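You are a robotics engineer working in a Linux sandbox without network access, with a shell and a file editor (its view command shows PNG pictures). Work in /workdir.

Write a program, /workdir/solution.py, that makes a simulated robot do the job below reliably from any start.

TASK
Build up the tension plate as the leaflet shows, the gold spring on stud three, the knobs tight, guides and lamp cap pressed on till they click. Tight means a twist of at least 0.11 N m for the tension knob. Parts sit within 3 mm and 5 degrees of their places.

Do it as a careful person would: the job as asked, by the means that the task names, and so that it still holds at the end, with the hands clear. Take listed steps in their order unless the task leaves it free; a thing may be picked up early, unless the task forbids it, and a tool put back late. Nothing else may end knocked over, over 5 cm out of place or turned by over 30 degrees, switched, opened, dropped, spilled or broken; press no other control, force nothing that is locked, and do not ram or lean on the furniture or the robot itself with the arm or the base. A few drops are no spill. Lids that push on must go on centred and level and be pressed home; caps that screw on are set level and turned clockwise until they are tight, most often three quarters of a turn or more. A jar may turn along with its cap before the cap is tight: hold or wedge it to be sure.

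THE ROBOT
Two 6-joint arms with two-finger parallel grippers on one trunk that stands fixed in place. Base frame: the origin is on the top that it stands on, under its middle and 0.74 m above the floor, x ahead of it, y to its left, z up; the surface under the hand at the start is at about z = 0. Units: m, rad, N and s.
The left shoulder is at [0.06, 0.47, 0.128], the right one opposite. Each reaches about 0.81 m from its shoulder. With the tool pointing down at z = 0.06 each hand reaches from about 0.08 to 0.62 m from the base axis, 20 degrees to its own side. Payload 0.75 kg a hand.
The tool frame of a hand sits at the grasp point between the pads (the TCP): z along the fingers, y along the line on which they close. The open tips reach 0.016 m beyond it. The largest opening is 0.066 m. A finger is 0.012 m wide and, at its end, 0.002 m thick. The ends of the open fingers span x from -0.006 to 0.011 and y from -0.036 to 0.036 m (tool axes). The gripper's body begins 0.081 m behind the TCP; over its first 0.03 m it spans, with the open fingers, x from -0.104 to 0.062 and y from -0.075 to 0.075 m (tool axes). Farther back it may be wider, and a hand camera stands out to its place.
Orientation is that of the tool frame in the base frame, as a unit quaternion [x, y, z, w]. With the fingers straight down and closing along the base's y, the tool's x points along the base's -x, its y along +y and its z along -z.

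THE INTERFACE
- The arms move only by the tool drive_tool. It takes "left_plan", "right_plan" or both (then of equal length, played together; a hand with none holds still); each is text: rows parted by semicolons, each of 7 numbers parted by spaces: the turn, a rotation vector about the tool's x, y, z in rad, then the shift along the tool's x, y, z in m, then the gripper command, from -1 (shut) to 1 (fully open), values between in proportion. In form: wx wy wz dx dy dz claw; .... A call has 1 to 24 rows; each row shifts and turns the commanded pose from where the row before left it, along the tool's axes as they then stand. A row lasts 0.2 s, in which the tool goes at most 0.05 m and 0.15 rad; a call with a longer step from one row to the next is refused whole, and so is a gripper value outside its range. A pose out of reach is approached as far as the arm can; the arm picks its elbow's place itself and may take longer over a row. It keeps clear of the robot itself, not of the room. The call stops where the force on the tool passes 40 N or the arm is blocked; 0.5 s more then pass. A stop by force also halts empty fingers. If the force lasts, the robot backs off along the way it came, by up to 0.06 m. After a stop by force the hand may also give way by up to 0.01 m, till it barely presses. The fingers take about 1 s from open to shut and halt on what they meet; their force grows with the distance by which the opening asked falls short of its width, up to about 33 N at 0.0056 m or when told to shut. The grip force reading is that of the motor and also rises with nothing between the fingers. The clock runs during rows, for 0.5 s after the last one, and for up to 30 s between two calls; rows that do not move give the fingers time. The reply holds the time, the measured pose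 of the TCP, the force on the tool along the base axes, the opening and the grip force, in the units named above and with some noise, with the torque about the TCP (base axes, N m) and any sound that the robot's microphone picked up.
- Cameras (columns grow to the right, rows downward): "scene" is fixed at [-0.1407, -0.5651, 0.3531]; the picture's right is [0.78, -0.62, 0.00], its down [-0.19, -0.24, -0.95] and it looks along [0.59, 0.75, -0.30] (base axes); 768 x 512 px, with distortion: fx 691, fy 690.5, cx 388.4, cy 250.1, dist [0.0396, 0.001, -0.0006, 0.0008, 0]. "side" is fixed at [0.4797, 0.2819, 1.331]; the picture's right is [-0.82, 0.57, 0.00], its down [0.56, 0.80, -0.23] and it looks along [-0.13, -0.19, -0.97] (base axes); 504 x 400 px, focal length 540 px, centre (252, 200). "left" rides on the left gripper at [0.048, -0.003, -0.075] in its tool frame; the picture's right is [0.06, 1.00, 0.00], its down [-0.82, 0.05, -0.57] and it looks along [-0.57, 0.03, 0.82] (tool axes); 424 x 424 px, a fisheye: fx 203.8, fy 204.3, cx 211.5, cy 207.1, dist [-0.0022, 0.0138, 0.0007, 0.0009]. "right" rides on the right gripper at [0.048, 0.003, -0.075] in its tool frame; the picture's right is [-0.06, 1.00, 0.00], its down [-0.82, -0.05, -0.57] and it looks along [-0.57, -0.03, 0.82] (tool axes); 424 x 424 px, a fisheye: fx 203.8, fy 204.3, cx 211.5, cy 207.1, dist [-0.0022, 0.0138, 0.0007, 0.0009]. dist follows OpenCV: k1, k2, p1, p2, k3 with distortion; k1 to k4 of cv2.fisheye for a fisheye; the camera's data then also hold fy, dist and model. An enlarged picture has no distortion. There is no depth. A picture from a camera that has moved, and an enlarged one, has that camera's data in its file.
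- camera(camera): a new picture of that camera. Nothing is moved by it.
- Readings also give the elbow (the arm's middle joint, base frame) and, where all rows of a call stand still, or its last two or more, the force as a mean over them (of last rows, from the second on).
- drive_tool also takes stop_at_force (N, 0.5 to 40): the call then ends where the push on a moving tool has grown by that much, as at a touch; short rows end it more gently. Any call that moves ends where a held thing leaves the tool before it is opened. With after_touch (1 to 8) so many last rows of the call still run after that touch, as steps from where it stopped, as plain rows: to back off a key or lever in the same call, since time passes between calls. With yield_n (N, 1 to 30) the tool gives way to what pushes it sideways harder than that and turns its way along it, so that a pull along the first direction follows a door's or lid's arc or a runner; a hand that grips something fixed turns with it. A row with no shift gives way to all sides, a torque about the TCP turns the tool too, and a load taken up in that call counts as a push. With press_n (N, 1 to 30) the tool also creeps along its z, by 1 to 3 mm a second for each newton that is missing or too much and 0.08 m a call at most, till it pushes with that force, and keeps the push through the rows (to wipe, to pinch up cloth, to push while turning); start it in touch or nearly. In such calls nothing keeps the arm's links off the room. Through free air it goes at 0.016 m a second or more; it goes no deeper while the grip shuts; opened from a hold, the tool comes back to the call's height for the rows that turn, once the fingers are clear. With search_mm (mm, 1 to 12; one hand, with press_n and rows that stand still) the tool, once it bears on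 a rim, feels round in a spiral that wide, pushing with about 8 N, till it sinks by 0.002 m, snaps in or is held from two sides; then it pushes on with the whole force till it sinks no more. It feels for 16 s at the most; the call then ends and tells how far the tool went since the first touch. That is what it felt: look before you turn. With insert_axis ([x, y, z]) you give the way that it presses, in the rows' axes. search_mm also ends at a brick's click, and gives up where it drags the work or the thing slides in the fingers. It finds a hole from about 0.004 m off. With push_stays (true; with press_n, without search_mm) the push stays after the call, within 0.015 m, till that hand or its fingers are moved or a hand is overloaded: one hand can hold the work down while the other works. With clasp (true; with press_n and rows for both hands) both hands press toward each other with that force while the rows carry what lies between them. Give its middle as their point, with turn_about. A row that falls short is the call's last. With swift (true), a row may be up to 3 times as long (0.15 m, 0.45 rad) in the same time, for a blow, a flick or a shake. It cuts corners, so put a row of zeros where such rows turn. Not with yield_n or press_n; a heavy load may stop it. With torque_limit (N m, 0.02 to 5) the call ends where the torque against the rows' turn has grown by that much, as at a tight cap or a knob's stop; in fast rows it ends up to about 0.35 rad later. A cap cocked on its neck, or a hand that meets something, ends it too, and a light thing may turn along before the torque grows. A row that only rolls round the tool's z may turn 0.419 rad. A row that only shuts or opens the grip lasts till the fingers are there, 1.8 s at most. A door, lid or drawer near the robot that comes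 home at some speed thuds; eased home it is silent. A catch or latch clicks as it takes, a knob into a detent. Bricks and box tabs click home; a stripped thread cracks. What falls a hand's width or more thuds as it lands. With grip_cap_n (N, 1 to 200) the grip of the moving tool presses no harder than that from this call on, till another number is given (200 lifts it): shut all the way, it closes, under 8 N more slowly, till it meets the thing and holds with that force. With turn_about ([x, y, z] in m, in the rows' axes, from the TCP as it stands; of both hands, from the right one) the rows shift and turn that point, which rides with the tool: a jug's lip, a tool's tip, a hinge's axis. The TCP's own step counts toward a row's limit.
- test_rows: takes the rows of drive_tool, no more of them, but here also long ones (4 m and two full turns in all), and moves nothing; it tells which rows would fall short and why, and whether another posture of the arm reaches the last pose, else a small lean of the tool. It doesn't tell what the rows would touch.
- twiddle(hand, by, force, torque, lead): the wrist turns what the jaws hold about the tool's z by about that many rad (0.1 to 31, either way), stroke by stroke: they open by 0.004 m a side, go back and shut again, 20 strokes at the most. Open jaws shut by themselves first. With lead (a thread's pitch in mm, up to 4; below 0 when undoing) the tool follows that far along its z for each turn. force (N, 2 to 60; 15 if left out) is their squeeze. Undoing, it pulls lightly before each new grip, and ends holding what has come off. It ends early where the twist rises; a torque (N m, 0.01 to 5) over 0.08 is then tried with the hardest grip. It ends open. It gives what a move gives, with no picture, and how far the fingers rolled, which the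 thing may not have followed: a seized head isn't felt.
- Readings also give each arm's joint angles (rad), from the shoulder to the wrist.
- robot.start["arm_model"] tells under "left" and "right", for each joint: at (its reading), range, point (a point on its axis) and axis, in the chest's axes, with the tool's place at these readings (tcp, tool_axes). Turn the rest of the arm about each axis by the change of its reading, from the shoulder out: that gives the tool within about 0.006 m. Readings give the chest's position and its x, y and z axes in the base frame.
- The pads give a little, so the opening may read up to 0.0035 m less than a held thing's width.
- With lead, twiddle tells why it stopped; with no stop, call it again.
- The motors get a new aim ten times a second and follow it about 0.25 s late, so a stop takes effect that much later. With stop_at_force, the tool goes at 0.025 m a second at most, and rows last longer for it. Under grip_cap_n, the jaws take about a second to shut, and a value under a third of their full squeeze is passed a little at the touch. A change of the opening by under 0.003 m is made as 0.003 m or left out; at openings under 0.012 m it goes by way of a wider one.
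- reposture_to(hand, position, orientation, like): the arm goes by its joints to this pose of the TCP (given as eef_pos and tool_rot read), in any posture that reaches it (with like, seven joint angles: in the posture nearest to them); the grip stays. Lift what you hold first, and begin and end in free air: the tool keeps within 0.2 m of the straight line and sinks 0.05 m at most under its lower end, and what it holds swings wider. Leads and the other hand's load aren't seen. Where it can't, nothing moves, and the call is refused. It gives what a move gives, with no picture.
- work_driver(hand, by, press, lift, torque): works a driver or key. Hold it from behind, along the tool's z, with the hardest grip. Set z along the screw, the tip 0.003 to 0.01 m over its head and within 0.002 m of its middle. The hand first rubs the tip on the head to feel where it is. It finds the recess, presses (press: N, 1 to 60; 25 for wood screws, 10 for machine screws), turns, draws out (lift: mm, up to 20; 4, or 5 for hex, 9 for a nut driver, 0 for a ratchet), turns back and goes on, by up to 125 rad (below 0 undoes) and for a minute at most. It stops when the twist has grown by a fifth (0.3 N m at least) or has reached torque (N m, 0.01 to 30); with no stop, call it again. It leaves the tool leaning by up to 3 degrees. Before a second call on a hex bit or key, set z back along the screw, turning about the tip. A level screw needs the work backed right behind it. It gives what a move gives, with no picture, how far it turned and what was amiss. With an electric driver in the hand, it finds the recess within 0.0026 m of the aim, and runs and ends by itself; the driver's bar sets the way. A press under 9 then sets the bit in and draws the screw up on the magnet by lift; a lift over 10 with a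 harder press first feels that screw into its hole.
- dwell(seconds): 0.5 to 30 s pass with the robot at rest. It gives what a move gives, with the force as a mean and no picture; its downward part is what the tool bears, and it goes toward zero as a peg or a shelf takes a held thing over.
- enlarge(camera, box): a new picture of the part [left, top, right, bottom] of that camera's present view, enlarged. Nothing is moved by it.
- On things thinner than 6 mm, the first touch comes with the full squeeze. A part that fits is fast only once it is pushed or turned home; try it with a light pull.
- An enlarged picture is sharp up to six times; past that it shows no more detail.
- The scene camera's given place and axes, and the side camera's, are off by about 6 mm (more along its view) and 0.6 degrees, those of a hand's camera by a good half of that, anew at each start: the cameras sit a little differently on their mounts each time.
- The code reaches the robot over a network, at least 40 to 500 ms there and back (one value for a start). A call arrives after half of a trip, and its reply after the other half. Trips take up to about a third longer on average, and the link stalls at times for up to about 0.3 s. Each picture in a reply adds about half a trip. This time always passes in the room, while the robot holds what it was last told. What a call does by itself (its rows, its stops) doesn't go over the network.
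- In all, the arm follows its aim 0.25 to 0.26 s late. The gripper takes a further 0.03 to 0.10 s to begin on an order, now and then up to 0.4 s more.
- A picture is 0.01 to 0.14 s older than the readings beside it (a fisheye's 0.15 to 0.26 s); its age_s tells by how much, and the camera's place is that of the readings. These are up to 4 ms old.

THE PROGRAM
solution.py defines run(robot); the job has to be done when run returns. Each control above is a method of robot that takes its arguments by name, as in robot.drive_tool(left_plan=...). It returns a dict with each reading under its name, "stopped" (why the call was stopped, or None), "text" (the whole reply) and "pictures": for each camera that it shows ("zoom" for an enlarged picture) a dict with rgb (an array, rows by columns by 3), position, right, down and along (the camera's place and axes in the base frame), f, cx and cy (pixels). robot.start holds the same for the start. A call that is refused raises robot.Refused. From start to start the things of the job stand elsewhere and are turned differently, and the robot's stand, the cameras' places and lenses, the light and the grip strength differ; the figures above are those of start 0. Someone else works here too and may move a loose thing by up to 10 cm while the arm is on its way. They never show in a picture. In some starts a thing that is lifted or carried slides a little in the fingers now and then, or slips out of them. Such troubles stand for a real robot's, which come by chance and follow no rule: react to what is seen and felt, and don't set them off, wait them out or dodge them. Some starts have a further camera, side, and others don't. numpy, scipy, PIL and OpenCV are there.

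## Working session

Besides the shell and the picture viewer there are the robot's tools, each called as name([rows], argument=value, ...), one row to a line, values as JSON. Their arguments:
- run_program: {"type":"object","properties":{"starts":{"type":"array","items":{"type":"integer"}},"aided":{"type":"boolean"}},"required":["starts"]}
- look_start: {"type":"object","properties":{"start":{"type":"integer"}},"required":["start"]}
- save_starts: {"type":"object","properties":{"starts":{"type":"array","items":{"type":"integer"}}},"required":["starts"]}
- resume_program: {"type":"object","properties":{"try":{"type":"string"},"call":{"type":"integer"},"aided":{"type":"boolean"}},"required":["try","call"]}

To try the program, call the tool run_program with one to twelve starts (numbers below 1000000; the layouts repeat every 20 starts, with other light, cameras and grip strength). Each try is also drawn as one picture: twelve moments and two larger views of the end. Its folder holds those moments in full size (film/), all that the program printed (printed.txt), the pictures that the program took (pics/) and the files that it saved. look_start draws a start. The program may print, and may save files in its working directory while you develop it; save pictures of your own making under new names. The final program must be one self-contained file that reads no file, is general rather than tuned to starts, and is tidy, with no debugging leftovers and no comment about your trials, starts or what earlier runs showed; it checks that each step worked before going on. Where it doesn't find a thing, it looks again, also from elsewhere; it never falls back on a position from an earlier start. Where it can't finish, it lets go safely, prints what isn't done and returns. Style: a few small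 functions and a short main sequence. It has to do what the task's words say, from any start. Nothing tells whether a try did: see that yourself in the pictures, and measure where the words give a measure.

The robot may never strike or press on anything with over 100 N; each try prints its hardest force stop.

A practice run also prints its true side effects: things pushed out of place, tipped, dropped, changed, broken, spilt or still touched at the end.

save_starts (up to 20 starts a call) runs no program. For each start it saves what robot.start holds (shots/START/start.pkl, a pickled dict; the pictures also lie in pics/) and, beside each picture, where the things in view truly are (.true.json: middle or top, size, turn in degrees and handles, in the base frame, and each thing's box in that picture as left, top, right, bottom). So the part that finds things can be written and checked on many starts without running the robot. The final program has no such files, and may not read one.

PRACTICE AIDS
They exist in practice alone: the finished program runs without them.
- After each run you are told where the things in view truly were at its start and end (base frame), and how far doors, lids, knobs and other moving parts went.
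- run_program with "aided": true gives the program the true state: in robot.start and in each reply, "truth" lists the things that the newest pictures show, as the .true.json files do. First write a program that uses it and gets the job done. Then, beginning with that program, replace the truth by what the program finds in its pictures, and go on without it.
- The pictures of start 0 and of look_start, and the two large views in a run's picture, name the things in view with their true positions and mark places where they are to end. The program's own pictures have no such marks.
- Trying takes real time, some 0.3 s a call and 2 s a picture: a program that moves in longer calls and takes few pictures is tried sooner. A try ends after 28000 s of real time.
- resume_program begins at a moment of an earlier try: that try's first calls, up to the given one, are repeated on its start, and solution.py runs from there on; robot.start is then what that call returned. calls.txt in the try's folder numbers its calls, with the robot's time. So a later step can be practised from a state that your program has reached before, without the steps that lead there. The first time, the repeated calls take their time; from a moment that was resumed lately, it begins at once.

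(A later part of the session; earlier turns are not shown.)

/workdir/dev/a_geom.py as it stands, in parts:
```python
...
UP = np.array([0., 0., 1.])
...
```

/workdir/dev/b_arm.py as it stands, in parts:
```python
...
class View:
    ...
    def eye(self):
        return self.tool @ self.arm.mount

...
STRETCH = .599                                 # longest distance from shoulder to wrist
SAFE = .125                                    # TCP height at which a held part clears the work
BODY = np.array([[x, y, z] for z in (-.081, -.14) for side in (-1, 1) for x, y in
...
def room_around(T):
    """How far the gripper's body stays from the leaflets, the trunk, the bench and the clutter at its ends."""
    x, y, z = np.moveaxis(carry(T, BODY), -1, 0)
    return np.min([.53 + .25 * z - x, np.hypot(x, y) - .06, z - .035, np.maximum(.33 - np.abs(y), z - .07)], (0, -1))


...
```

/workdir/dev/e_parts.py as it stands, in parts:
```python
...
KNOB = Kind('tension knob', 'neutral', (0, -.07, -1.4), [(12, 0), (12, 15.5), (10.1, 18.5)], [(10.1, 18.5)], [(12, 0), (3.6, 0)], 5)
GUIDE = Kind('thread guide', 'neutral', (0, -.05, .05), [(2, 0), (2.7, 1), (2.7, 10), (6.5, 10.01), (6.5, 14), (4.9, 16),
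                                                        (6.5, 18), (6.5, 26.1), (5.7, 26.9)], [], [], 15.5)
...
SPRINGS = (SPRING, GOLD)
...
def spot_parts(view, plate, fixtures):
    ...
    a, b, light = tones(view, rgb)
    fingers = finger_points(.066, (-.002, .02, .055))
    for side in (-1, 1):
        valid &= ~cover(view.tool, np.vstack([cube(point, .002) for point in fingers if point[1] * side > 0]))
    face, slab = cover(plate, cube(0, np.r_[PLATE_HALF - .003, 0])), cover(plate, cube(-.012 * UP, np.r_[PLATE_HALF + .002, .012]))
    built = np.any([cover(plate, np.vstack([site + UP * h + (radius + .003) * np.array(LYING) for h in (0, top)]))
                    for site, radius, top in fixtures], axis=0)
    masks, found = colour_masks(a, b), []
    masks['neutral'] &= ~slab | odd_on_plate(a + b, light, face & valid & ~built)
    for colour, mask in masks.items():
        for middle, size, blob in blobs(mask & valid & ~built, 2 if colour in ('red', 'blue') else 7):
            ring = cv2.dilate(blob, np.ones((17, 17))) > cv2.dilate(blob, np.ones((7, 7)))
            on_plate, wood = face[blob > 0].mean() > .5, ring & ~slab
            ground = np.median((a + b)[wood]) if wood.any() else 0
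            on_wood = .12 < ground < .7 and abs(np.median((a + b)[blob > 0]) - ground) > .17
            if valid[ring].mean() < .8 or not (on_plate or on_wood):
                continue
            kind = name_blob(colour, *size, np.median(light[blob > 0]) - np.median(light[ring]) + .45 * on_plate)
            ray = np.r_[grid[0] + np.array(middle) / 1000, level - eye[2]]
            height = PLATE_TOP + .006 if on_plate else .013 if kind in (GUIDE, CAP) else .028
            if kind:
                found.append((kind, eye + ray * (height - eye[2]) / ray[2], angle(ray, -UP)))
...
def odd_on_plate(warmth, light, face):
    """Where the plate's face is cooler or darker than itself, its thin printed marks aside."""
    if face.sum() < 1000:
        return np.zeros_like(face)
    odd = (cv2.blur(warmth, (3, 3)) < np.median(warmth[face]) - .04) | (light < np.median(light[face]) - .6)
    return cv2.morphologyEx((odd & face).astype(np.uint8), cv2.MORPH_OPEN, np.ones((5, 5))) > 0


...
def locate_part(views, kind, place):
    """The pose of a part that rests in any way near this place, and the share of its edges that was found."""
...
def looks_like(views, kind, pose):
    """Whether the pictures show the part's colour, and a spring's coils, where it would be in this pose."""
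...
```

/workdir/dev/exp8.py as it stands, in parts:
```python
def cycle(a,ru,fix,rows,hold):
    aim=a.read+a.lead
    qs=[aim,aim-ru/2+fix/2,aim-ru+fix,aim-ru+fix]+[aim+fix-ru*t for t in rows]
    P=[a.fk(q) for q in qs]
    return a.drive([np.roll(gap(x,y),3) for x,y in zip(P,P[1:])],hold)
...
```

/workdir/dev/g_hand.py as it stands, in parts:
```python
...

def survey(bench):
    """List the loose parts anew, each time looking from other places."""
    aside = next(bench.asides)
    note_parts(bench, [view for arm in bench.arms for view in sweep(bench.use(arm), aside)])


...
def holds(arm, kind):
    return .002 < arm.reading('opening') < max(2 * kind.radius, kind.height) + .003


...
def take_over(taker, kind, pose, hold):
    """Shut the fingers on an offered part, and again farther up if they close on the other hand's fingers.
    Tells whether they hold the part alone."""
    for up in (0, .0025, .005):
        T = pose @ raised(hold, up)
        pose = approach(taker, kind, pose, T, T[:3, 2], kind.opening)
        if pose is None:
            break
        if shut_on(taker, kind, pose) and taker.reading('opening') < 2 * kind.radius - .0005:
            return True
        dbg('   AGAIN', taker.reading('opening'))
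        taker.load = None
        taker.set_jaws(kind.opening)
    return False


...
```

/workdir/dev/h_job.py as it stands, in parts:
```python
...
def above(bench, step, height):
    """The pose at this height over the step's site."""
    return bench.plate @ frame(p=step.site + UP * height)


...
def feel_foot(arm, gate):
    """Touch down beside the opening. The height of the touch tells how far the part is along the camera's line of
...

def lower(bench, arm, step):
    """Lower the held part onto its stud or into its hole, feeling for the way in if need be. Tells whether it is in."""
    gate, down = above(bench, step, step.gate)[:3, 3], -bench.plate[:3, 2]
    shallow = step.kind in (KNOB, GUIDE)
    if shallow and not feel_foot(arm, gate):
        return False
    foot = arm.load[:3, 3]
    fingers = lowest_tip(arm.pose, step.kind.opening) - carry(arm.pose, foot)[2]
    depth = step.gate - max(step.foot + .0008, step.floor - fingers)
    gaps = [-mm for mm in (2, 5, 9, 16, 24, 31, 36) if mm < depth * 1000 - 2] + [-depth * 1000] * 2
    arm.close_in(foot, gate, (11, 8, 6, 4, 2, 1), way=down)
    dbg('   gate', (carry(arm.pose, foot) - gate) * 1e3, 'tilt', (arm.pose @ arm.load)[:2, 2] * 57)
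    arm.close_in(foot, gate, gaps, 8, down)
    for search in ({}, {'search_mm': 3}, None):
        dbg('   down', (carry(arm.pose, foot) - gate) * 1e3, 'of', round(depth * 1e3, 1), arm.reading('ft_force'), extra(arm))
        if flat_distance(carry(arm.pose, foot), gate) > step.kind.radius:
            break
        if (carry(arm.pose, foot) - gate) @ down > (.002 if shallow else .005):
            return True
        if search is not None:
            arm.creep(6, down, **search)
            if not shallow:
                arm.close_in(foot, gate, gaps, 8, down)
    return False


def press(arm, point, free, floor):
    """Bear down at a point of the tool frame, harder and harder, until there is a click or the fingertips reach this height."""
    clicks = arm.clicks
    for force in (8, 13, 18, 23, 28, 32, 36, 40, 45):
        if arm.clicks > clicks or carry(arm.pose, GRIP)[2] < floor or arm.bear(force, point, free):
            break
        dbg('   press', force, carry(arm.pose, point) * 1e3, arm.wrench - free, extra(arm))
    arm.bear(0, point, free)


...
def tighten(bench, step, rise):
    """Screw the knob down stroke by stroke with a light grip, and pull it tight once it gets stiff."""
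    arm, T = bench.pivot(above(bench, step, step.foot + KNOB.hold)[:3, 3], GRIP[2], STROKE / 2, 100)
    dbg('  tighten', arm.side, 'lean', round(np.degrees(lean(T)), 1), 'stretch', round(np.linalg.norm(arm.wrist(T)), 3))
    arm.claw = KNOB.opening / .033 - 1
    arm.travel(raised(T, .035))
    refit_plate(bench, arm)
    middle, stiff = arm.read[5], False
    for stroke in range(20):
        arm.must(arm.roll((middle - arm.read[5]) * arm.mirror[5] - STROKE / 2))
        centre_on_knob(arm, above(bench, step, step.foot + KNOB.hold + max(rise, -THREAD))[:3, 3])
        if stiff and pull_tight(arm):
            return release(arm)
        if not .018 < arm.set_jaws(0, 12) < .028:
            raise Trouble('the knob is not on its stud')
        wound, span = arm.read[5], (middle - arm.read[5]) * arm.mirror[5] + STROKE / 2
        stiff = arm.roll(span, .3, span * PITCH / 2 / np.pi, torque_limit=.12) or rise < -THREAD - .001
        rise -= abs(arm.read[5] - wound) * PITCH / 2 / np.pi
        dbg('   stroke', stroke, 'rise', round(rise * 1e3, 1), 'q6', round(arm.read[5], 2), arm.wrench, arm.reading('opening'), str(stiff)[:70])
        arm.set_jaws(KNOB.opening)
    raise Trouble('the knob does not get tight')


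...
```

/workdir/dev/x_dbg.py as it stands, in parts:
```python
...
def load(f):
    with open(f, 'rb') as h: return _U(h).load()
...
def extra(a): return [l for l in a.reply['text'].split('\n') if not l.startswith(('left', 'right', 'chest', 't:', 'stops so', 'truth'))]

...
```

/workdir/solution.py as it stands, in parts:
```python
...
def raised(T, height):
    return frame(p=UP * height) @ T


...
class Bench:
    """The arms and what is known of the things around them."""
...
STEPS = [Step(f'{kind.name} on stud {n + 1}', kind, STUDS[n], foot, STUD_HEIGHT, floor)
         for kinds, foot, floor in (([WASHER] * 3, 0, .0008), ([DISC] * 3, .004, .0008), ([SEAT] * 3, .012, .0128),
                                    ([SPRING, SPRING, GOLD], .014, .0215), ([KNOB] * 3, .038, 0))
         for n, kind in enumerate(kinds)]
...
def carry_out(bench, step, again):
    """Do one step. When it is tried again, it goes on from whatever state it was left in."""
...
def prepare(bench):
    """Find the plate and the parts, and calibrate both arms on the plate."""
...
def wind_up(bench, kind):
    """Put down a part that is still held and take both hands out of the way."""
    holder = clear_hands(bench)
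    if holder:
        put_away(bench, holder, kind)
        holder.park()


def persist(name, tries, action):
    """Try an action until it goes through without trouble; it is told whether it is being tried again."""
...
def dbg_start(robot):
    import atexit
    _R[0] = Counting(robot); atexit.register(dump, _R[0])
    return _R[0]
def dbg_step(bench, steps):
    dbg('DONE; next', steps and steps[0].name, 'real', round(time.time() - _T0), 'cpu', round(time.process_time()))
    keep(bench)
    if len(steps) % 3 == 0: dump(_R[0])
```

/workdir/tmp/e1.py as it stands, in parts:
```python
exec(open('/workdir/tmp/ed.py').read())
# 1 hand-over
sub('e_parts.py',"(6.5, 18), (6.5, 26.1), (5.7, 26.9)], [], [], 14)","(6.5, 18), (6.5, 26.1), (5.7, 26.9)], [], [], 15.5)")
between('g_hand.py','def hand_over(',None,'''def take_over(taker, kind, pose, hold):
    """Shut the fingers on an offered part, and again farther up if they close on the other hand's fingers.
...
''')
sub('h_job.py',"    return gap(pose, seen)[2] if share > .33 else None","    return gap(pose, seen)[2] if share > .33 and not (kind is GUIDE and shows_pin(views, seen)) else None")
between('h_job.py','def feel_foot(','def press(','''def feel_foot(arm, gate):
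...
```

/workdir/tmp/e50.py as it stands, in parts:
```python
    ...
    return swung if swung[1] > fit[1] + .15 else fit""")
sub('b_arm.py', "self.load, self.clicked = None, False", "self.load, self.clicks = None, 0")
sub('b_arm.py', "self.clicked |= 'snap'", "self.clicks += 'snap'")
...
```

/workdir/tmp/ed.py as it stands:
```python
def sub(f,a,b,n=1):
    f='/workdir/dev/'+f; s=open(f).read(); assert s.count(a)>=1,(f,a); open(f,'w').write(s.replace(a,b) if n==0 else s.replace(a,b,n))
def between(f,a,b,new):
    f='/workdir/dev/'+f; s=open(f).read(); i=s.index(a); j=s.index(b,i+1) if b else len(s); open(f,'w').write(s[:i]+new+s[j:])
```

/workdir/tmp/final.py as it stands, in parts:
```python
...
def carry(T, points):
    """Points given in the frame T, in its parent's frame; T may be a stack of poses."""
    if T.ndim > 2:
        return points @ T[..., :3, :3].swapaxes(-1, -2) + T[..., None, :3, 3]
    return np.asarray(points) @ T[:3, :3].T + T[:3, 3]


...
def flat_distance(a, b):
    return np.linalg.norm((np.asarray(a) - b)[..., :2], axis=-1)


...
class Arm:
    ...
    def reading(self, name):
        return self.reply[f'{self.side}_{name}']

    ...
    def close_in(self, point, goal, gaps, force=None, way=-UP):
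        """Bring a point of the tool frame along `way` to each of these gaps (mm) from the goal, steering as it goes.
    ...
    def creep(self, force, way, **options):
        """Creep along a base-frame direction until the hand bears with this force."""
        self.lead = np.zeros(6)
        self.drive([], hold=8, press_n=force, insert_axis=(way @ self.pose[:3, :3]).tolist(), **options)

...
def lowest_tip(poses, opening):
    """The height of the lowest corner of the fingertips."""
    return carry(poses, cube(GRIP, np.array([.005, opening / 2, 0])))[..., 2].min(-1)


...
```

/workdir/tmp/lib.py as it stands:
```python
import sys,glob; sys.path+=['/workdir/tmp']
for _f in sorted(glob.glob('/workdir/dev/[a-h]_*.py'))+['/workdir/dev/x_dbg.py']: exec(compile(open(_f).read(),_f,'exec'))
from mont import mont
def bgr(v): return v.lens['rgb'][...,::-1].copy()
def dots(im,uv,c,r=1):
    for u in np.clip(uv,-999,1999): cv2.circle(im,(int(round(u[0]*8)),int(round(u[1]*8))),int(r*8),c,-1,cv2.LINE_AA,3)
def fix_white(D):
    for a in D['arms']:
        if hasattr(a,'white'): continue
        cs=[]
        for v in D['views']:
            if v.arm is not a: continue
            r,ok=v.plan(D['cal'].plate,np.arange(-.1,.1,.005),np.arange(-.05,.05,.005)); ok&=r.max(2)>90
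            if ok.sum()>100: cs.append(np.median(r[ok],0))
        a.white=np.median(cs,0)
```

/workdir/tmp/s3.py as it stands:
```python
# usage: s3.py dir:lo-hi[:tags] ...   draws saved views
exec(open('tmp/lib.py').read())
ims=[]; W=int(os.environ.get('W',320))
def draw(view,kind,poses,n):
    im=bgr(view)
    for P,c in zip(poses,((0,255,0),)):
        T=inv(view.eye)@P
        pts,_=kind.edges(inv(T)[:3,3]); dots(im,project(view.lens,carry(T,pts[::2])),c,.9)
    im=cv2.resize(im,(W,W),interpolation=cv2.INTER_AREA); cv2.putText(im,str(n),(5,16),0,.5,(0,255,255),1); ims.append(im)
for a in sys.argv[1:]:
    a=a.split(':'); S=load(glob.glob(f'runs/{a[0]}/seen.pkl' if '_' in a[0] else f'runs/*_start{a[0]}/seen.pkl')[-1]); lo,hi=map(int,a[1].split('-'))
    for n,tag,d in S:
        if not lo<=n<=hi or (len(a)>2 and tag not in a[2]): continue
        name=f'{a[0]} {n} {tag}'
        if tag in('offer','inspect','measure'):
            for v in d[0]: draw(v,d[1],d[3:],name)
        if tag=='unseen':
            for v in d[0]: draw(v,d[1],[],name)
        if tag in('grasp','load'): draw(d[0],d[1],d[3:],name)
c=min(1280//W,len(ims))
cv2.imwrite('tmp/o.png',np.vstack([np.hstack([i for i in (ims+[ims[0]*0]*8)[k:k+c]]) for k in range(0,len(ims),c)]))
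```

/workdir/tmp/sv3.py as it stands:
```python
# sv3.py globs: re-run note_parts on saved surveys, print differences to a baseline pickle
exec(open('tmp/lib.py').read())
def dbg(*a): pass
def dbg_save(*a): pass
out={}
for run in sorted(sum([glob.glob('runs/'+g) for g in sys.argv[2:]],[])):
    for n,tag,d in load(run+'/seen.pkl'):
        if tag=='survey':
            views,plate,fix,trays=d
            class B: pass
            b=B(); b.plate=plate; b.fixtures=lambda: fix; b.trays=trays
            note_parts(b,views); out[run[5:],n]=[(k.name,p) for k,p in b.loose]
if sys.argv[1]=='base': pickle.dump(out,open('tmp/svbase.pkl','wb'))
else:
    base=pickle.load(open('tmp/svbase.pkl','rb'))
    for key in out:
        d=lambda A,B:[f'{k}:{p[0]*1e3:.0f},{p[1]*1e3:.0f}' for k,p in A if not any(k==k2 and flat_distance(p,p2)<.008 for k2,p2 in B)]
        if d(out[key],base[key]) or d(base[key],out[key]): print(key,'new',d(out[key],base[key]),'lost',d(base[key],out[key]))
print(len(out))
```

```bash
cd /workdir && cat > tmp/e2.py <<'EOF'
exec(open('/workdir/tmp/ed.py').read())
between('h_job.py','def lower(','def press(','''def lower(bench, arm, step):
    """Lower the held part onto its stud or into its hole, feeling for the way in if need be. Tells whether it is in."""
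    def has_sunk():
        dbg('   down', (carry(arm.pose, foot) - gate) * 1e3, 'of', round(depth * 1e3, 1), arm.reading('ft_force'), extra(arm))
        return (carry(arm.pose, foot) - gate) @ down > (.002 if shallow else .005)

    gate, down = above(bench, step, step.gate)[:3, 3], -bench.plate[:3, 2]
    shallow = step.kind in (KNOB, GUIDE)
    if shallow and not feel_foot(arm, gate):
        return False
    foot = arm.load[:3, 3]
    fingers = lowest_tip(arm.pose, step.kind.opening) - carry(arm.pose, foot)[2]
    depth = step.gate - max(step.foot + .0008, step.floor - fingers)
    gaps = [-mm for mm in (2, 5, 9, 16, 24, 31, 36) if mm < depth * 1000 - 2] + [-depth * 1000] * 2
    arm.close_in(foot, gate, (11, 8, 6, 4, 2, 1), way=down)
    dbg('   gate', (carry(arm.pose, foot) - gate) * 1e3, 'tilt', (arm.pose @ arm.load)[:2, 2] * 57)
    arm.close_in(foot, gate, gaps, 8, down)
    for search in ({}, {'search_mm': 3}):
        if not has_sunk():
            arm.creep(6, down, **search)
            if not shallow:
                arm.close_in(foot, gate, gaps, 8, down)
    return has_sunk() and flat_distance(carry(arm.pose, foot), gate) < step.kind.radius


''')
sub('h_job.py',"for stroke in range(20):","for _ in range(20):")
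sub('h_job.py',"dbg('   stroke', stroke, 'rise'","dbg('   stroke', _, 'rise'")
EOF
python3 tmp/e2.py
cat > tmp/pin2.py <<'EOF'
exec(open('tmp/lib.py').read())
def dbg(*a): print('     ',*a)
def dbg_save(*a): pass
for run,ns in (('034_start307',(1453,1553,1629,1652,1412)),('034_start301',(1902,))):
    for n,tag,d in load(f'runs/{run}/seen.pkl'):
        if n in ns and tag in('measure','inspect'):
            place=d[2] if tag=='measure' else carry(d[3],GUIDE.middle)
            pose,share=locate_part(d[0],GUIDE,place); print(run,n,tag,carry(pose,GUIDE.middle)*1e3,pose[:3,2],round(share,2),looks_like(d[0],GUIDE,pose))
print('--- springs at the stud')
for run,ns in (('034_start301',(524,537,636,843,940)),('034_start307',(628,641))):
    for n,tag,d in load(f'runs/{run}/seen.pkl'):
        if n in ns and tag=='inspect':
            kind=d[1]; place=carry(d[2],UP*.016)
            pose,share=locate_part(d[0],kind,place); print(run,n,kind.name,(carry(pose,kind.middle)-place)*1e3,pose[:3,2],round(share,2),looks_like(d[0],kind,pose))
EOF
python3 tmp/pin2.py; W=256 python3 tmp/s3.py 034_start301:524-940:inspect 034_start307:620-650:inspect
```

```text
          fits [0.69 0.15 0.69 0.13 0.44]
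          pin [[0.02 0.01]]
          tone [-0.06 -0.08  0.19]
034_start307 1412 inspect [412.   112.88  33.2 ] [0. 0. 1.] 0.69 True
          fits [0.75 0.11 0.72 0.1 ]
          pin [[0.02 0.02 0.02]]
          tone [-0.07 -0.08  0.36]
034_start307 1453 measure [141.9  131.62  12.65] [0. 0. 1.] 0.75 True
          fits [0.7  0.12 0.76 0.08]
          pin [[0.04 0.01 0.02]]
          tone [-0.08 -0.09  0.32]
034_start307 1553 measure [141.64 131.56  12.12] [0. 0. 1.] 0.76 True
          fits [0.9  0.12 0.91 0.14]
          pin [[0.5  0.28]]
          tone [-0.07 -0.06 -0.15]
034_start307 1629 inspect [347.76 115.31  44.34] [ 0. -0. -1.] 0.91 True
          fits [0.88 0.14 0.87 0.13]
          pin [[0.51 0.26]]
          tone [-0.06 -0.06 -0.13]
034_start307 1652 inspect [347.67 115.35  43.28] [-0. -0. -1.] 0.88 True
          fits [0.75 0.08 0.74 0.09]
          pin [[0.09 0.02 0.03]]
          tone [-0.07 -0.08  0.09]
034_start301 1902 measure [299.29   9.39  20.31] [0. 0. 1.] 0.75 True
--- springs at the stud
          fits [0.46 0.45 0.47 0.41 0.21]
          tone [-0.41 -0.6   0.49]
034_start301 524 silver spring [ 4.68 -8.2  -4.37] [0. 0. 1.] 0.47 True
          fits [0.46 0.45 0.47 0.45 0.23]
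          tone [-0.4  -0.6   0.36]
034_start301 537 silver spring [ 4.79 -7.98 -3.01] [0. 0. 1.] 0.47 True
          fits [0.31 0.33 0.17 0.37 0.16]
          tone [-0.44 -0.69  0.4 ]
034_start301 636 silver spring [-0.11  3.13  5.87] [-1.  -0.1  0. ] 0.37 True
          fits [0.31 0.36 0.42 0.38 0.21]
          tone [-0.49 -0.78  0.62]
034_start301 843 silver spring [-3.51  0.58 -8.76] [0. 0. 1.] 0.42 False
          fits [0.37 0.39 0.32 0.4  0.29]
          tone [-0.5 -0.8  0.5]
034_start301 940 silver spring [ -3.99  -4.57 -16.2 ] [-0.63 -0.78  0.  ] 0.4 False
          fits [0.49 0.36 0.4  0.34 0.34]
          tone [-1.29 -1.93  1.75]
034_start307 628 gold spring [  5.92   7.05 -11.5 ] [0. 0. 1.] 0.49 False
          fits [0.47 0.37 0.48 0.37 0.37]
          tone [-1.28 -1.93  1.65]
034_start307 641 gold spring [  5.75   6.57 -10.94] [0. 0. 1.] 0.48 False
```

View /workdir/tmp/o.png

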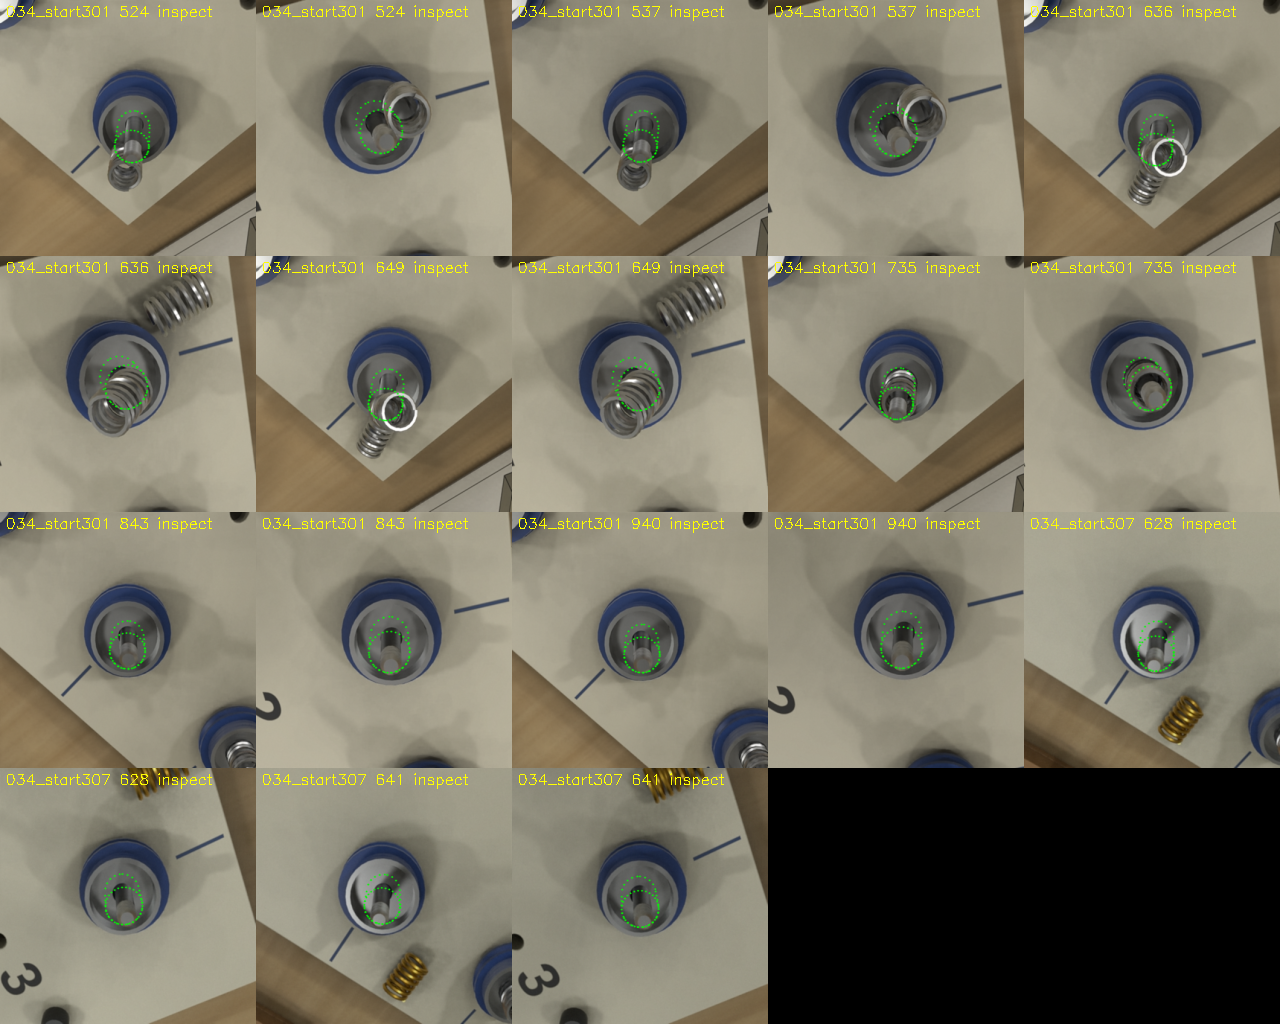

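```bash
cd /workdir && cat > tmp/e3.py <<'EOF'
exec(open('/workdir/tmp/ed.py').read())
sub('h_job.py','''            survey(bench)
        for hand''','''            survey(bench)
            if step.kind in SPRINGS:  # a spring can lodge on its seat, where the survey does not tell it apart
                bench.loose.append((step.kind, above(bench, step, step.foot + .016)[:3, 3]))
        for hand''')
sub('g_hand.py',"return .002 < arm.reading('opening') <","return (.007 if kind in SPRINGS else .002) < arm.reading('opening') <")
EOF
python3 tmp/e3.py; cat tmp/sv2.py; grep -n "parts \|TROUBLE" runs/034_start304/dbg.txt; grep -h " load [a-z]* spring" runs/03[34]*/dbg.txt | awk '{print $NF}' | sort | uniq -c
```

```text
# sv2.py run call x y : crops of survey views round a place
exec(open('tmp/lib.py').read())
def dbg(*a): pass
S=load(f'runs/{sys.argv[1]}/seen.pkl'); x,y=float(sys.argv[3]),float(sys.argv[4]); ims=[]
for n,tag,d in S:
    if tag=='survey' and str(n) in sys.argv[2].split(','):
        views,plate,fix,trays=d
        for v in views:
            p=np.array([x,y,.013]); sl=angle(p-v.eye[:3,3],-UP)
            if sl>.8 or not v.shows(carry(inv(v.eye),p[None]))[0]: continue
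            g=np.arange(-.06,.06,.001); rgb,valid=v.plan(frame(p=[x,y,.02]),g,g)
            a,b,l=tones(v,rgb); m=colour_masks(a,b)['neutral']
            found=[(k.name,q) for k,q,s in spot_parts(v,plate,fix) if flat_distance(q,p)<.03]
            im=np.vstack([rgb[...,::-1].clip(0,255).astype(np.uint8),np.dstack([m*255]*3).astype(np.uint8)]); im=cv2.resize(im,None,fx=1.7,fy=1.7)
            cv2.putText(im,f'{n} s{sl:.2f} {len(found)}',(3,14),0,.45,(0,255,255),1); ims.append(im)
c=6; cv2.imwrite('tmp/o.png',np.vstack([np.hstack((ims+[ims[0]*0]*8)[k:k+c]) for k in range(0,min(len(ims),18),c)]))
1:[96 266] parts 19 spring:344,-89 guide:238,-278 guide:204,-21 washer:285,259 spring:339,-211 disc:360,380 gold:341,-152 seat:427,254 disc:358,319 cap:283,-20 knob:411,-214 knob:415,-92 washer:289,384 washer:287,321 seat:431,377 seat:429,318 knob:414,-156 disc:356,257 guide:498,-195
223:[684 1479] TROUBLE tension knob on stud 1 the tension knob is no longer where it was 
228:[731 1586] parts 7 guide:238,-278 guide:205,-21 knob:384,-89 knob:408,-218 cap:283,-19 knob:411,-160 guide:498,-195
377:[1192 2734] TROUBLE thread guide in hole 1 the thread guide is not held 
382:[1238 2841] parts 4 guide:213,83 cap:281,-20 guide:238,-278 guide:499,-195
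409:[1314 3024] TROUBLE thread guide in hole 1 the thread guide is not held 
414:[1360 3128] parts 4 guide:238,-278 guide:235,60 cap:282,-19 guide:498,-194
441:[1437 3316] TROUBLE thread guide in hole 1 the thread guide is not held 
446:[1483 3421] parts 3 guide:238,-278 cap:283,-19 guide:498,-194
490:[1604 3686] TROUBLE thread guide in hole 2 the thread guide is not held 
494:[1650 3796] parts 2 guide:249,58 cap:281,-19
533:[1793 4126] parts 1 cap:282,-19
534:[1827 4195] parts 1 cap:283,-19
535:[1827 4195] TROUBLE thread guide in hole 3 no thread guide was found 
540:[1872 4298] parts 1 cap:281,-20
541:[1906 4366] parts 1 cap:283,-19
542:[1940 4435] parts 1 cap:282,-19
543:[1940 4435] TROUBLE thread guide in hole 3 no thread guide was found 
548:[1985 4539] parts 1 cap:281,-19
549:[2019 4607] parts 1 cap:283,-19
550:[2053 4676] parts 1 cap:282,-18
551:[2053 4676] TROUBLE thread guide in hole 3 no thread guide was found 
556:[2098 4779] parts 1 cap:281,-20
557:[2132 4847] parts 1 cap:283,-19
558:[2166 4917] parts 1 cap:282,-19
559:[2166 4917] TROUBLE thread guide in hole 3 no thread guide was found 
564:[2211 5020] parts 1 cap:281,-20
565:[2245 5087] parts 2 cap:283,-20 guide:520,108
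     10 0.0107
     24 0.0108
     14 0.0109
      5 0.011
     28 0.0113
     33 0.0114
     65 0.0115
      8 0.0116
```

```bash
cd /workdir && sed -i 's/2 \* kind.radius - .0005/2 * kind.radius - .0002/' dev/g_hand.py && python3 tmp/sv2.py 034_start304 1483,1650,1793,2245 .524 .110
```

```text
(no output)
```

View /workdir/tmp/o.png

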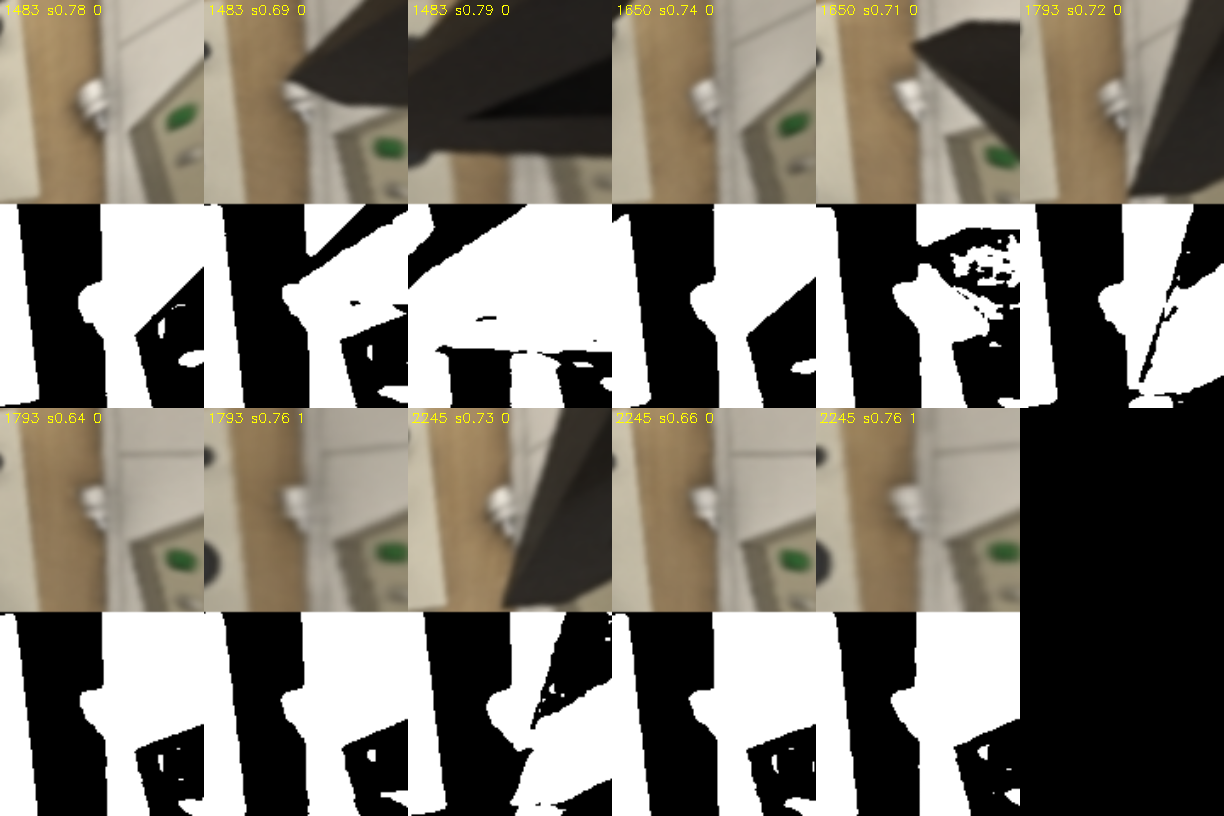

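```bash
cd /workdir && cat > tmp/e4.py <<'EOF'
exec(open('/workdir/tmp/ed.py').read())
sub('e_parts.py','''    masks['neutral'] &= ~slab | odd_on_plate(a + b, light, face & valid & ~built)
''','''    masks['neutral'] &= ~slab | odd_on_plate(a + b, light, face & valid & ~built)
    leaflets = cv2.morphologyEx(masks['neutral'].astype(np.uint8), cv2.MORPH_OPEN, np.ones((75, 1)))
    masks['neutral'] &= cv2.dilate(leaflets, np.ones((1, 3))) == 0
''')
sub('e_parts.py','''ground = np.median((a + b)[wood]) if wood.any() else 0''','''ground = np.percentile((a + b)[wood], 60) if wood.any() else 0''')
EOF
cp dev/e_parts.py tmp/e_parts_pre5.py; python3 tmp/e4.py; time python3 tmp/sv3.py new '033_*' '034_*'
```

```text
('033_start220', 93) new ['silver spring:53,-29', 'silver spring:53,2', 'tension knob:260,-490'] lost []
('033_start221', 94) new ['silver spring:56,-31', 'silver spring:55,1', 'spring seat:266,-495'] lost []
('033_start221', 1279) new ['silver spring:56,21', 'silver spring:57,-20', 'silver spring:545,-355', 'silver spring:150,-420', 'silver spring:196,-402'] lost []
('033_start221', 1339) new ['silver spring:58,-10', 'tension knob:249,-493'] lost []
('033_start223', 94) new ['silver spring:56,29', 'silver spring:54,-27'] lost []
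('033_start225', 92) new ['silver spring:59,-22', 'silver spring:61,22', 'spring seat:310,-317'] lost []
('033_start225', 1226) new ['silver spring:247,-370', 'silver spring:54,-30', 'silver spring:283,-373'] lost []
('033_start225', 1417) new ['silver spring:57,-19', 'silver spring:59,19', 'silver spring:154,-422'] lost []
('033_start228', 95) new ['silver spring:59,21', 'silver spring:59,-13'] lost []
('033_start229', 94) new ['silver spring:59,21', 'silver spring:59,-14', 'tension knob:256,-491'] lost []
('033_start231', 94) new ['thread guide:315,-316', 'spring seat:434,-200', 'silver spring:51,-31', 'silver spring:50,1'] lost []
('033_start232', 91) new ['silver spring:57,-13', 'silver spring:52,25', 'tension knob:254,-492'] lost ['spring seat:237,-334']
('033_start232', 666) new ['silver spring:200,-403', 'thread guide:248,-504'] lost []
('033_start235', 94) new ['silver spring:62,-32', 'silver spring:61,28', 'silver spring:212,-402'] lost []
('033_start236', 95) new ['silver spring:54,22', 'silver spring:54,-13'] lost []
('033_start238', 93) new ['silver spring:52,-30', 'silver spring:49,1'] lost []
('033_start239', 96) new ['silver spring:64,23', 'silver spring:61,-22'] lost []
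('034_start300', 93) new ['silver spring:56,-23', 'silver spring:57,12', 'tension knob:262,-489'] lost []
('034_start300', 586) new ['silver spring:205,-400'] lost []
('034_start301', 91) new ['silver spring:55,-32', 'silver spring:55,-1'] lost []
('034_start301', 683) new ['silver spring:55,22', 'silver spring:57,-21'] lost []
('034_start301', 776) new ['silver spring:56,-30', 'silver spring:55,-0'] lost ['spring seat:233,-336']
('034_start301', 877) new ['silver spring:196,-405'] lost []
('034_start301', 974) new ['silver spring:55,22', 'silver spring:57,-20'] lost []
('034_start301', 1791) new ['silver spring:55,-30', 'silver spring:53,29', 'silver spring:54,3', 'tension knob:248,-495'] lost []
('034_start301', 1895) new ['silver spring:196,-405'] lost []
('034_start302', 95) new ['silver spring:63,22', 'silver spring:63,-20', 'silver spring:546,-482'] lost []
('034_start304', 96) new ['spring seat:255,-454', 'silver spring:57,-23', 'silver spring:57,12'] lost []
('034_start304', 731) new ['spring seat:261,-449', 'silver spring:195,-406', 'silver spring:226,-482'] lost []
('034_start304', 1238) new ['silver spring:56,24', 'silver spring:54,-20', 'silver spring:196,-404', 'silver spring:148,-423'] lost []
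('034_start304', 1360) new ['silver spring:53,34', 'silver spring:53,-25', 'silver spring:53,7', 'tension knob:247,-494'] lost []
('034_start304', 1483) new ['spring seat:260,-449', 'silver spring:196,-406'] lost []
('034_start304', 1650) new ['silver spring:54,-19', 'silver spring:57,23', 'thread guide:523,113', 'silver spring:197,-404', 'silver spring:148,-424'] lost []
('034_start304', 1793) new ['thread guide:522,109', 'silver spring:53,-27', 'silver spring:53,4', 'tension knob:247,-495'] lost []
('034_start304', 1827) new ['spring seat:259,-449', 'silver spring:196,-405'] lost []
('034_start304', 1872) new ['silver spring:54,-20', 'silver spring:56,25', 'thread guide:521,107', 'silver spring:196,-403'] lost []
('034_start304', 1906) new ['silver spring:53,-27', 'thread guide:521,109', 'silver spring:53,5', 'tension knob:246,-495'] lost []
('034_start304', 1940) new ['spring seat:260,-449', 'silver spring:195,-405'] lost []
('034_start304', 1985) new ['silver spring:55,-19', 'silver spring:54,16', 'thread guide:522,111', 'silver spring:196,-403'] lost []
('034_start304', 2019) new ['silver spring:56,13', 'silver spring:53,-27', 'thread guide:521,109', 'tension knob:247,-495'] lost []
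('034_start304', 2053) new ['spring seat:259,-449', 'silver spring:195,-405'] lost []
('034_start304', 2098) new ['silver spring:55,-19', 'silver spring:56,24', 'thread guide:522,106', 'silver spring:196,-403', 'silver spring:148,-424'] lost []
('034_start304', 2132) new ['silver spring:56,13', 'silver spring:53,-26', 'thread guide:522,109', 'tension knob:247,-495'] lost []
('034_start304', 2166) new ['spring seat:260,-449', 'silver spring:195,-405'] lost []
('034_start304', 2211) new ['silver spring:56,24', 'silver spring:56,-11', 'silver spring:196,-403', 'thread guide:521,105', 'silver spring:148,-423'] lost []
('034_start304', 2245) new ['silver spring:56,14', 'silver spring:53,-26', 'tension knob:247,-496'] lost []
('034_start305', 95) new ['silver spring:58,-23', 'silver spring:61,22'] lost []
('034_start305', 1184) new ['silver spring:283,-374'] lost []
('034_start305', 1254) new ['silver spring:56,-20', 'silver spring:59,20', 'silver spring:153,-419'] lost []
('034_start306', 95) new ['silver spring:55,-23', 'silver spring:55,12'] lost []
('034_start307', 109) new ['silver spring:55,29', 'silver spring:54,-38', 'silver spring:199,-403', 'silver spring:55,-3'] lost []
('034_start307', 1341) new ['spring seat:267,-462', 'silver spring:58,21', 'silver spring:58,-13', 'silver spring:199,-402'] lost []
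('034_start307', 1446) new ['silver spring:58,9', 'tension knob:255,-493'] lost []
('034_start307', 1512) new ['silver spring:199,-402'] lost []
('034_start307', 1546) new ['silver spring:55,-24', 'silver spring:58,21', 'silver spring:199,-402'] lost []
('034_start309', 93) new ['silver spring:55,-31', 'silver spring:56,29', 'silver spring:54,1'] lost []
('034_start310', 91) new ['thread guide:49,21', 'silver spring:57,-11'] lost []
('034_start310', 388) new ['thread guide:264,-564'] lost []
('034_start313', 96) new ['silver spring:54,23', 'silver spring:54,-12'] lost []
('034_start314', 92) new ['silver spring:59,22', 'silver spring:59,-13', 'spring seat:259,-490'] lost ['tension knob:482,-571']
('034_start314', 1339) new ['silver spring:205,-400', 'thread guide:253,-501'] lost []
('034_start314', 1472) new ['silver spring:55,-22', 'silver spring:56,19', 'silver spring:206,-400'] lost []
('034_start317', 96) new ['silver spring:55,-22', 'silver spring:52,32'] lost []
66
real	1m20.276s
user	1m21.765s
sys	0m3.048s
```

```bash
cd /workdir && cp tmp/e_parts_pre5.py dev/e_parts.py && cat > tmp/e4.py <<'EOF'
exec(open('/workdir/tmp/ed.py').read())
sub('e_parts.py','''    masks['neutral'] &= ~slab | odd_on_plate(a + b, light, face & valid & ~built)
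''','''    masks['neutral'] &= ~slab | odd_on_plate(a + b, light, face & valid & ~built)
    long_strips = cv2.morphologyEx(masks['neutral'].astype(np.uint8), cv2.MORPH_OPEN, np.ones((75, 1)))
    masks['neutral'] &= (cv2.dilate(long_strips, np.ones((1, 3))) == 0) | (eye[0] + grid < LEAFLETS - .03)
''')
sub('e_parts.py','''ground = np.median((a + b)[wood]) if wood.any() else 0''','''ground = np.percentile((a + b)[wood], 60) if wood.any() else 0''')
sub('b_arm.py','''SAFE = .125 ''','''LEAFLETS = .53                                 # x of the foot of the leaflets, which lean away from the robot
SAFE = .125 ''')
sub('b_arm.py','[.53 + .25 * z - x,','[LEAFLETS + .25 * z - x,')
EOF
python3 tmp/e4.py; time python3 tmp/sv3.py new '033_*' '034_*'
```

```text
('033_start221', 1279) new ['silver spring:545,-355'] lost []
('033_start232', 91) new [] lost ['spring seat:237,-334']
('034_start301', 776) new [] lost ['spring seat:233,-336']
('034_start302', 95) new ['silver spring:546,-482'] lost []
('034_start304', 1650) new ['thread guide:523,113'] lost []
('034_start304', 1793) new ['thread guide:522,109'] lost []
('034_start304', 1872) new ['thread guide:521,107'] lost []
('034_start304', 1906) new ['thread guide:521,109'] lost []
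('034_start304', 1985) new ['thread guide:522,111'] lost []
('034_start304', 2019) new ['thread guide:521,109'] lost []
('034_start304', 2098) new ['thread guide:522,106'] lost []
('034_start304', 2132) new ['thread guide:522,109'] lost []
('034_start304', 2211) new ['thread guide:521,105'] lost []
('034_start314', 92) new [] lost ['tension knob:482,-571']
66
real	1m17.191s
user	1m19.328s
sys	0m2.243s
```

```bash
cd /workdir && cat build.sh tmp/cfg.py dev/y_chaos.py dev/y_exp.py; ls runs/034_start304/ | head -40; grep -n DONE runs/034_start304/dbg.txt | sed -n 12,17p
```

```text
#!/bin/bash
cat dev/[a-h]_*.py dev/x_dbg.py "$@" > solution.py && python3 -m py_compile solution.py

P_DROP, SEED = 1., 0
WHICH = lambda s: s.name[-1] not in '23'


# ---- development only: lets parts fall on purpose, to exercise the recovery
CH = dict(bench=None, left=None, rng=None, p=P_DROP)
_plain = Counting.__getattr__
def _chaotic(s, name):
    f = _plain(s, name)
    if name != 'drive_tool': return f
    def call(**kw):
        b = CH['bench']
        arm = b and next((a for a in b.arms if a.load is not None and f'{a.side}_plan' in kw), None)
        if arm is None or CH['left'] is None or len(kw) > 1 or sum(a.load is not None for a in b.arms) > 1: return f(**kw)
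        key = f'{arm.side}_plan'; rows = [r.split() for r in kw[key].split(';')]
        moving = [r for r in rows if any(float(x) for x in r[:6])]
        if len(moving) < CH['left'] or len(rows) < 5:
            CH['left'] = max(CH['left'] - len(moving), 1); return f(**kw)
        k, CH['left'] = CH['left'] - 1, None
        wide = f"{min((arm.reading('opening') + .012) / .033 - 1, 1):.3f}"
        rows = (rows + [['0'] * 7] * 4)[:min(k + 4, 24)]
        for r in rows[min(k, 21):]: r[6] = wide
        f(**{key: ';'.join(' '.join(r) for r in rows)})
        r = dict(f(**{key: ';'.join(['0 0 0 0 0 0 -1'] * 4)}))
        r['stopped'] = 'the held thing left the tool'
        dbg('CHAOS drop from', np.array(r[f'{arm.side}_eef_pos']) * 1e3)
        return r
    return call
Counting.__getattr__ = _chaotic

def run(robot):
    robot = dbg_start(robot)
    bench = CH['bench'] = Bench(robot)
    rng = np.random.default_rng(int(abs(robot.start['left_eef_pos'][0]) * 1e4) + SEED)
    steps = [s for s in STEPS if WHICH(s)]
    if persist('looking round', 3, lambda again: prepare(bench)):
        while steps:
            CH['left'] = int(rng.choice([rng.integers(6, 14), rng.integers(10, 32)])) if rng.random() < CH['p'] else None
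            ok = persist(steps[0].name, 6, lambda again: carry_out(bench, steps[0], again))
            CH['left'] = None
            print('done:' if ok else 'NOT DONE:', steps[0].name)
            if not ok: persist('clearing the hands', 3, lambda again: wind_up(bench, steps[0].kind))
            steps.pop(0); dbg_step(bench, steps); dump(robot)
    persist('clearing the hands', 3, lambda again: wind_up(bench, None))
def lower(arm,point,goal,heights,gain=.7,**kw):
    out=[]
    for h in heights:
        miss=goal+UP*h/1000-carry(arm.pose,point); miss[2]=min(miss[2],0)
        if h==0 and miss[2]>-.0004: break
        st=arm.shift(miss*[gain,gain,1],rows=2,**kw); out.append((carry(arm.pose,point)-goal)*1e3)
        if st: print('stopped',st); break
    print('   lower',' '.join(f'({x:.1f} {y:.1f} {z:.1f})' for x,y,z in out))
def roll(a,by,step=.4,sink=0,hold=2,**kw):
    n=int(abs(by)/step)+1
    return a.drive([np.r_[0,0,by/n,0,0,sink/n]]*n,hold,**kw)
def knob(a,p,tag):
    v=a.look(box(p,.022)); T,C,sh=place_part(v,KNOB,p,[UP],.005); T,C,sh=fit_part(v,KNOB,T,spread(.003,(.03,.03,1e-4)),(.6,.4,.3,.3))
    print(tag,'knob foot',T[:3,3]*1e3,'tilt',np.degrees(T[:2,2]),round(sh,2),'in hand',(inv(a.pose)@T)[:3,3]*1e3,[ (t['centre'],t['yaw']) for t in a.robot.log[-1][3].get('truth',[]) if 'knob' in t['name'] or 'plate' in t['name']])
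    return T
def mom(a,tag): print('  ',tag,'q6 %.2f'%a.read[5],'tcp',a.pose[:3,3]*1e3,'M',a.reading('moment'),'F',a.reading('ft_force'),a.reading('opening'),(a.reply['stopped'] or '')[:90],[l for l in a.reply['text'].split('\n') if not l.startswith(('left','right','chest','t:','stopped','truth'))])
calls.txt
dbg.txt
film
film.png
log.pkl
pics
printed.txt
seen.pkl
solution.py
state1009.pkl
state1146.pkl
state140.pkl
state1557.pkl
state1759.pkl
state183.pkl
state226.pkl
state2358.pkl
state2407.pkl
state2410.pkl
state265.pkl
state307.pkl
state349.pkl
state389.pkl
state431.pkl
state475.pkl
state523.pkl
state597.pkl
state670.pkl
state868.pkl
216:[670 1437] DONE; next tension knob on stud 1 real 1573 cpu 56
271:[868 1922] DONE; next tension knob on stud 2 real 2347 cpu 70
316:[1009 2283] DONE; next tension knob on stud 3 real 3021 cpu 79
360:[1146 2628] DONE; next thread guide in hole 1 real 3572 cpu 88
473:[1557 3580] DONE; next thread guide in hole 2 real 4414 cpu 121
532:[1759 4056] DONE; next thread guide in hole 3 real 4838 cpu 136
```

```bash
cd /workdir && cat > tmp/t_low.py <<'EOF'


_meeting = meeting
_LOW = cycle((.006, 0, .008))
def meeting(giver, taker, kind, pitch):
    G, hold = _meeting(giver, taker, kind, pitch)
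    return G, raised(hold, -next(_LOW))
def run(robot):
    robot = dbg_start(robot)
    bench, steps = Bench(robot), [s for s in STEPS if s.kind is GUIDE]
    if persist('looking round', 3, lambda again: prepare(bench)):
        while steps and persist(steps[0].name, 4, lambda again: carry_out(bench, steps[0], again)):
            print('done:', steps.pop(0).name)
            dbg_step(bench, steps)
    persist('clearing the hands', 3, lambda again: wind_up(bench, steps and steps[0].kind))
    dbg_step(bench, [])
EOF
./build.sh tmp/t_low.py && python3 tmp/lint.py solution.py
```

```text
undefined set()
never used {'old_bench', 'run', 'persistent_id', '__init__', '__getstate__', 'os', '__getattr__', '__setstate__', 'say', 'wake', 'persistent_load'}
attrs never read {'__setstate__', '__getstate__'}
measure unused {None} undefined set()
persistent_id unused {'s'} undefined set()
persistent_load unused {'s'} undefined set()
190 functions; longest [(34, 'spot_parts'), (28, 'fit_edges'), (24, 'silhouette'), (24, 'fetch'), (23, 'lower'), (21, 'tighten'), (21, 'locate_part'), (20, 'add')]
```

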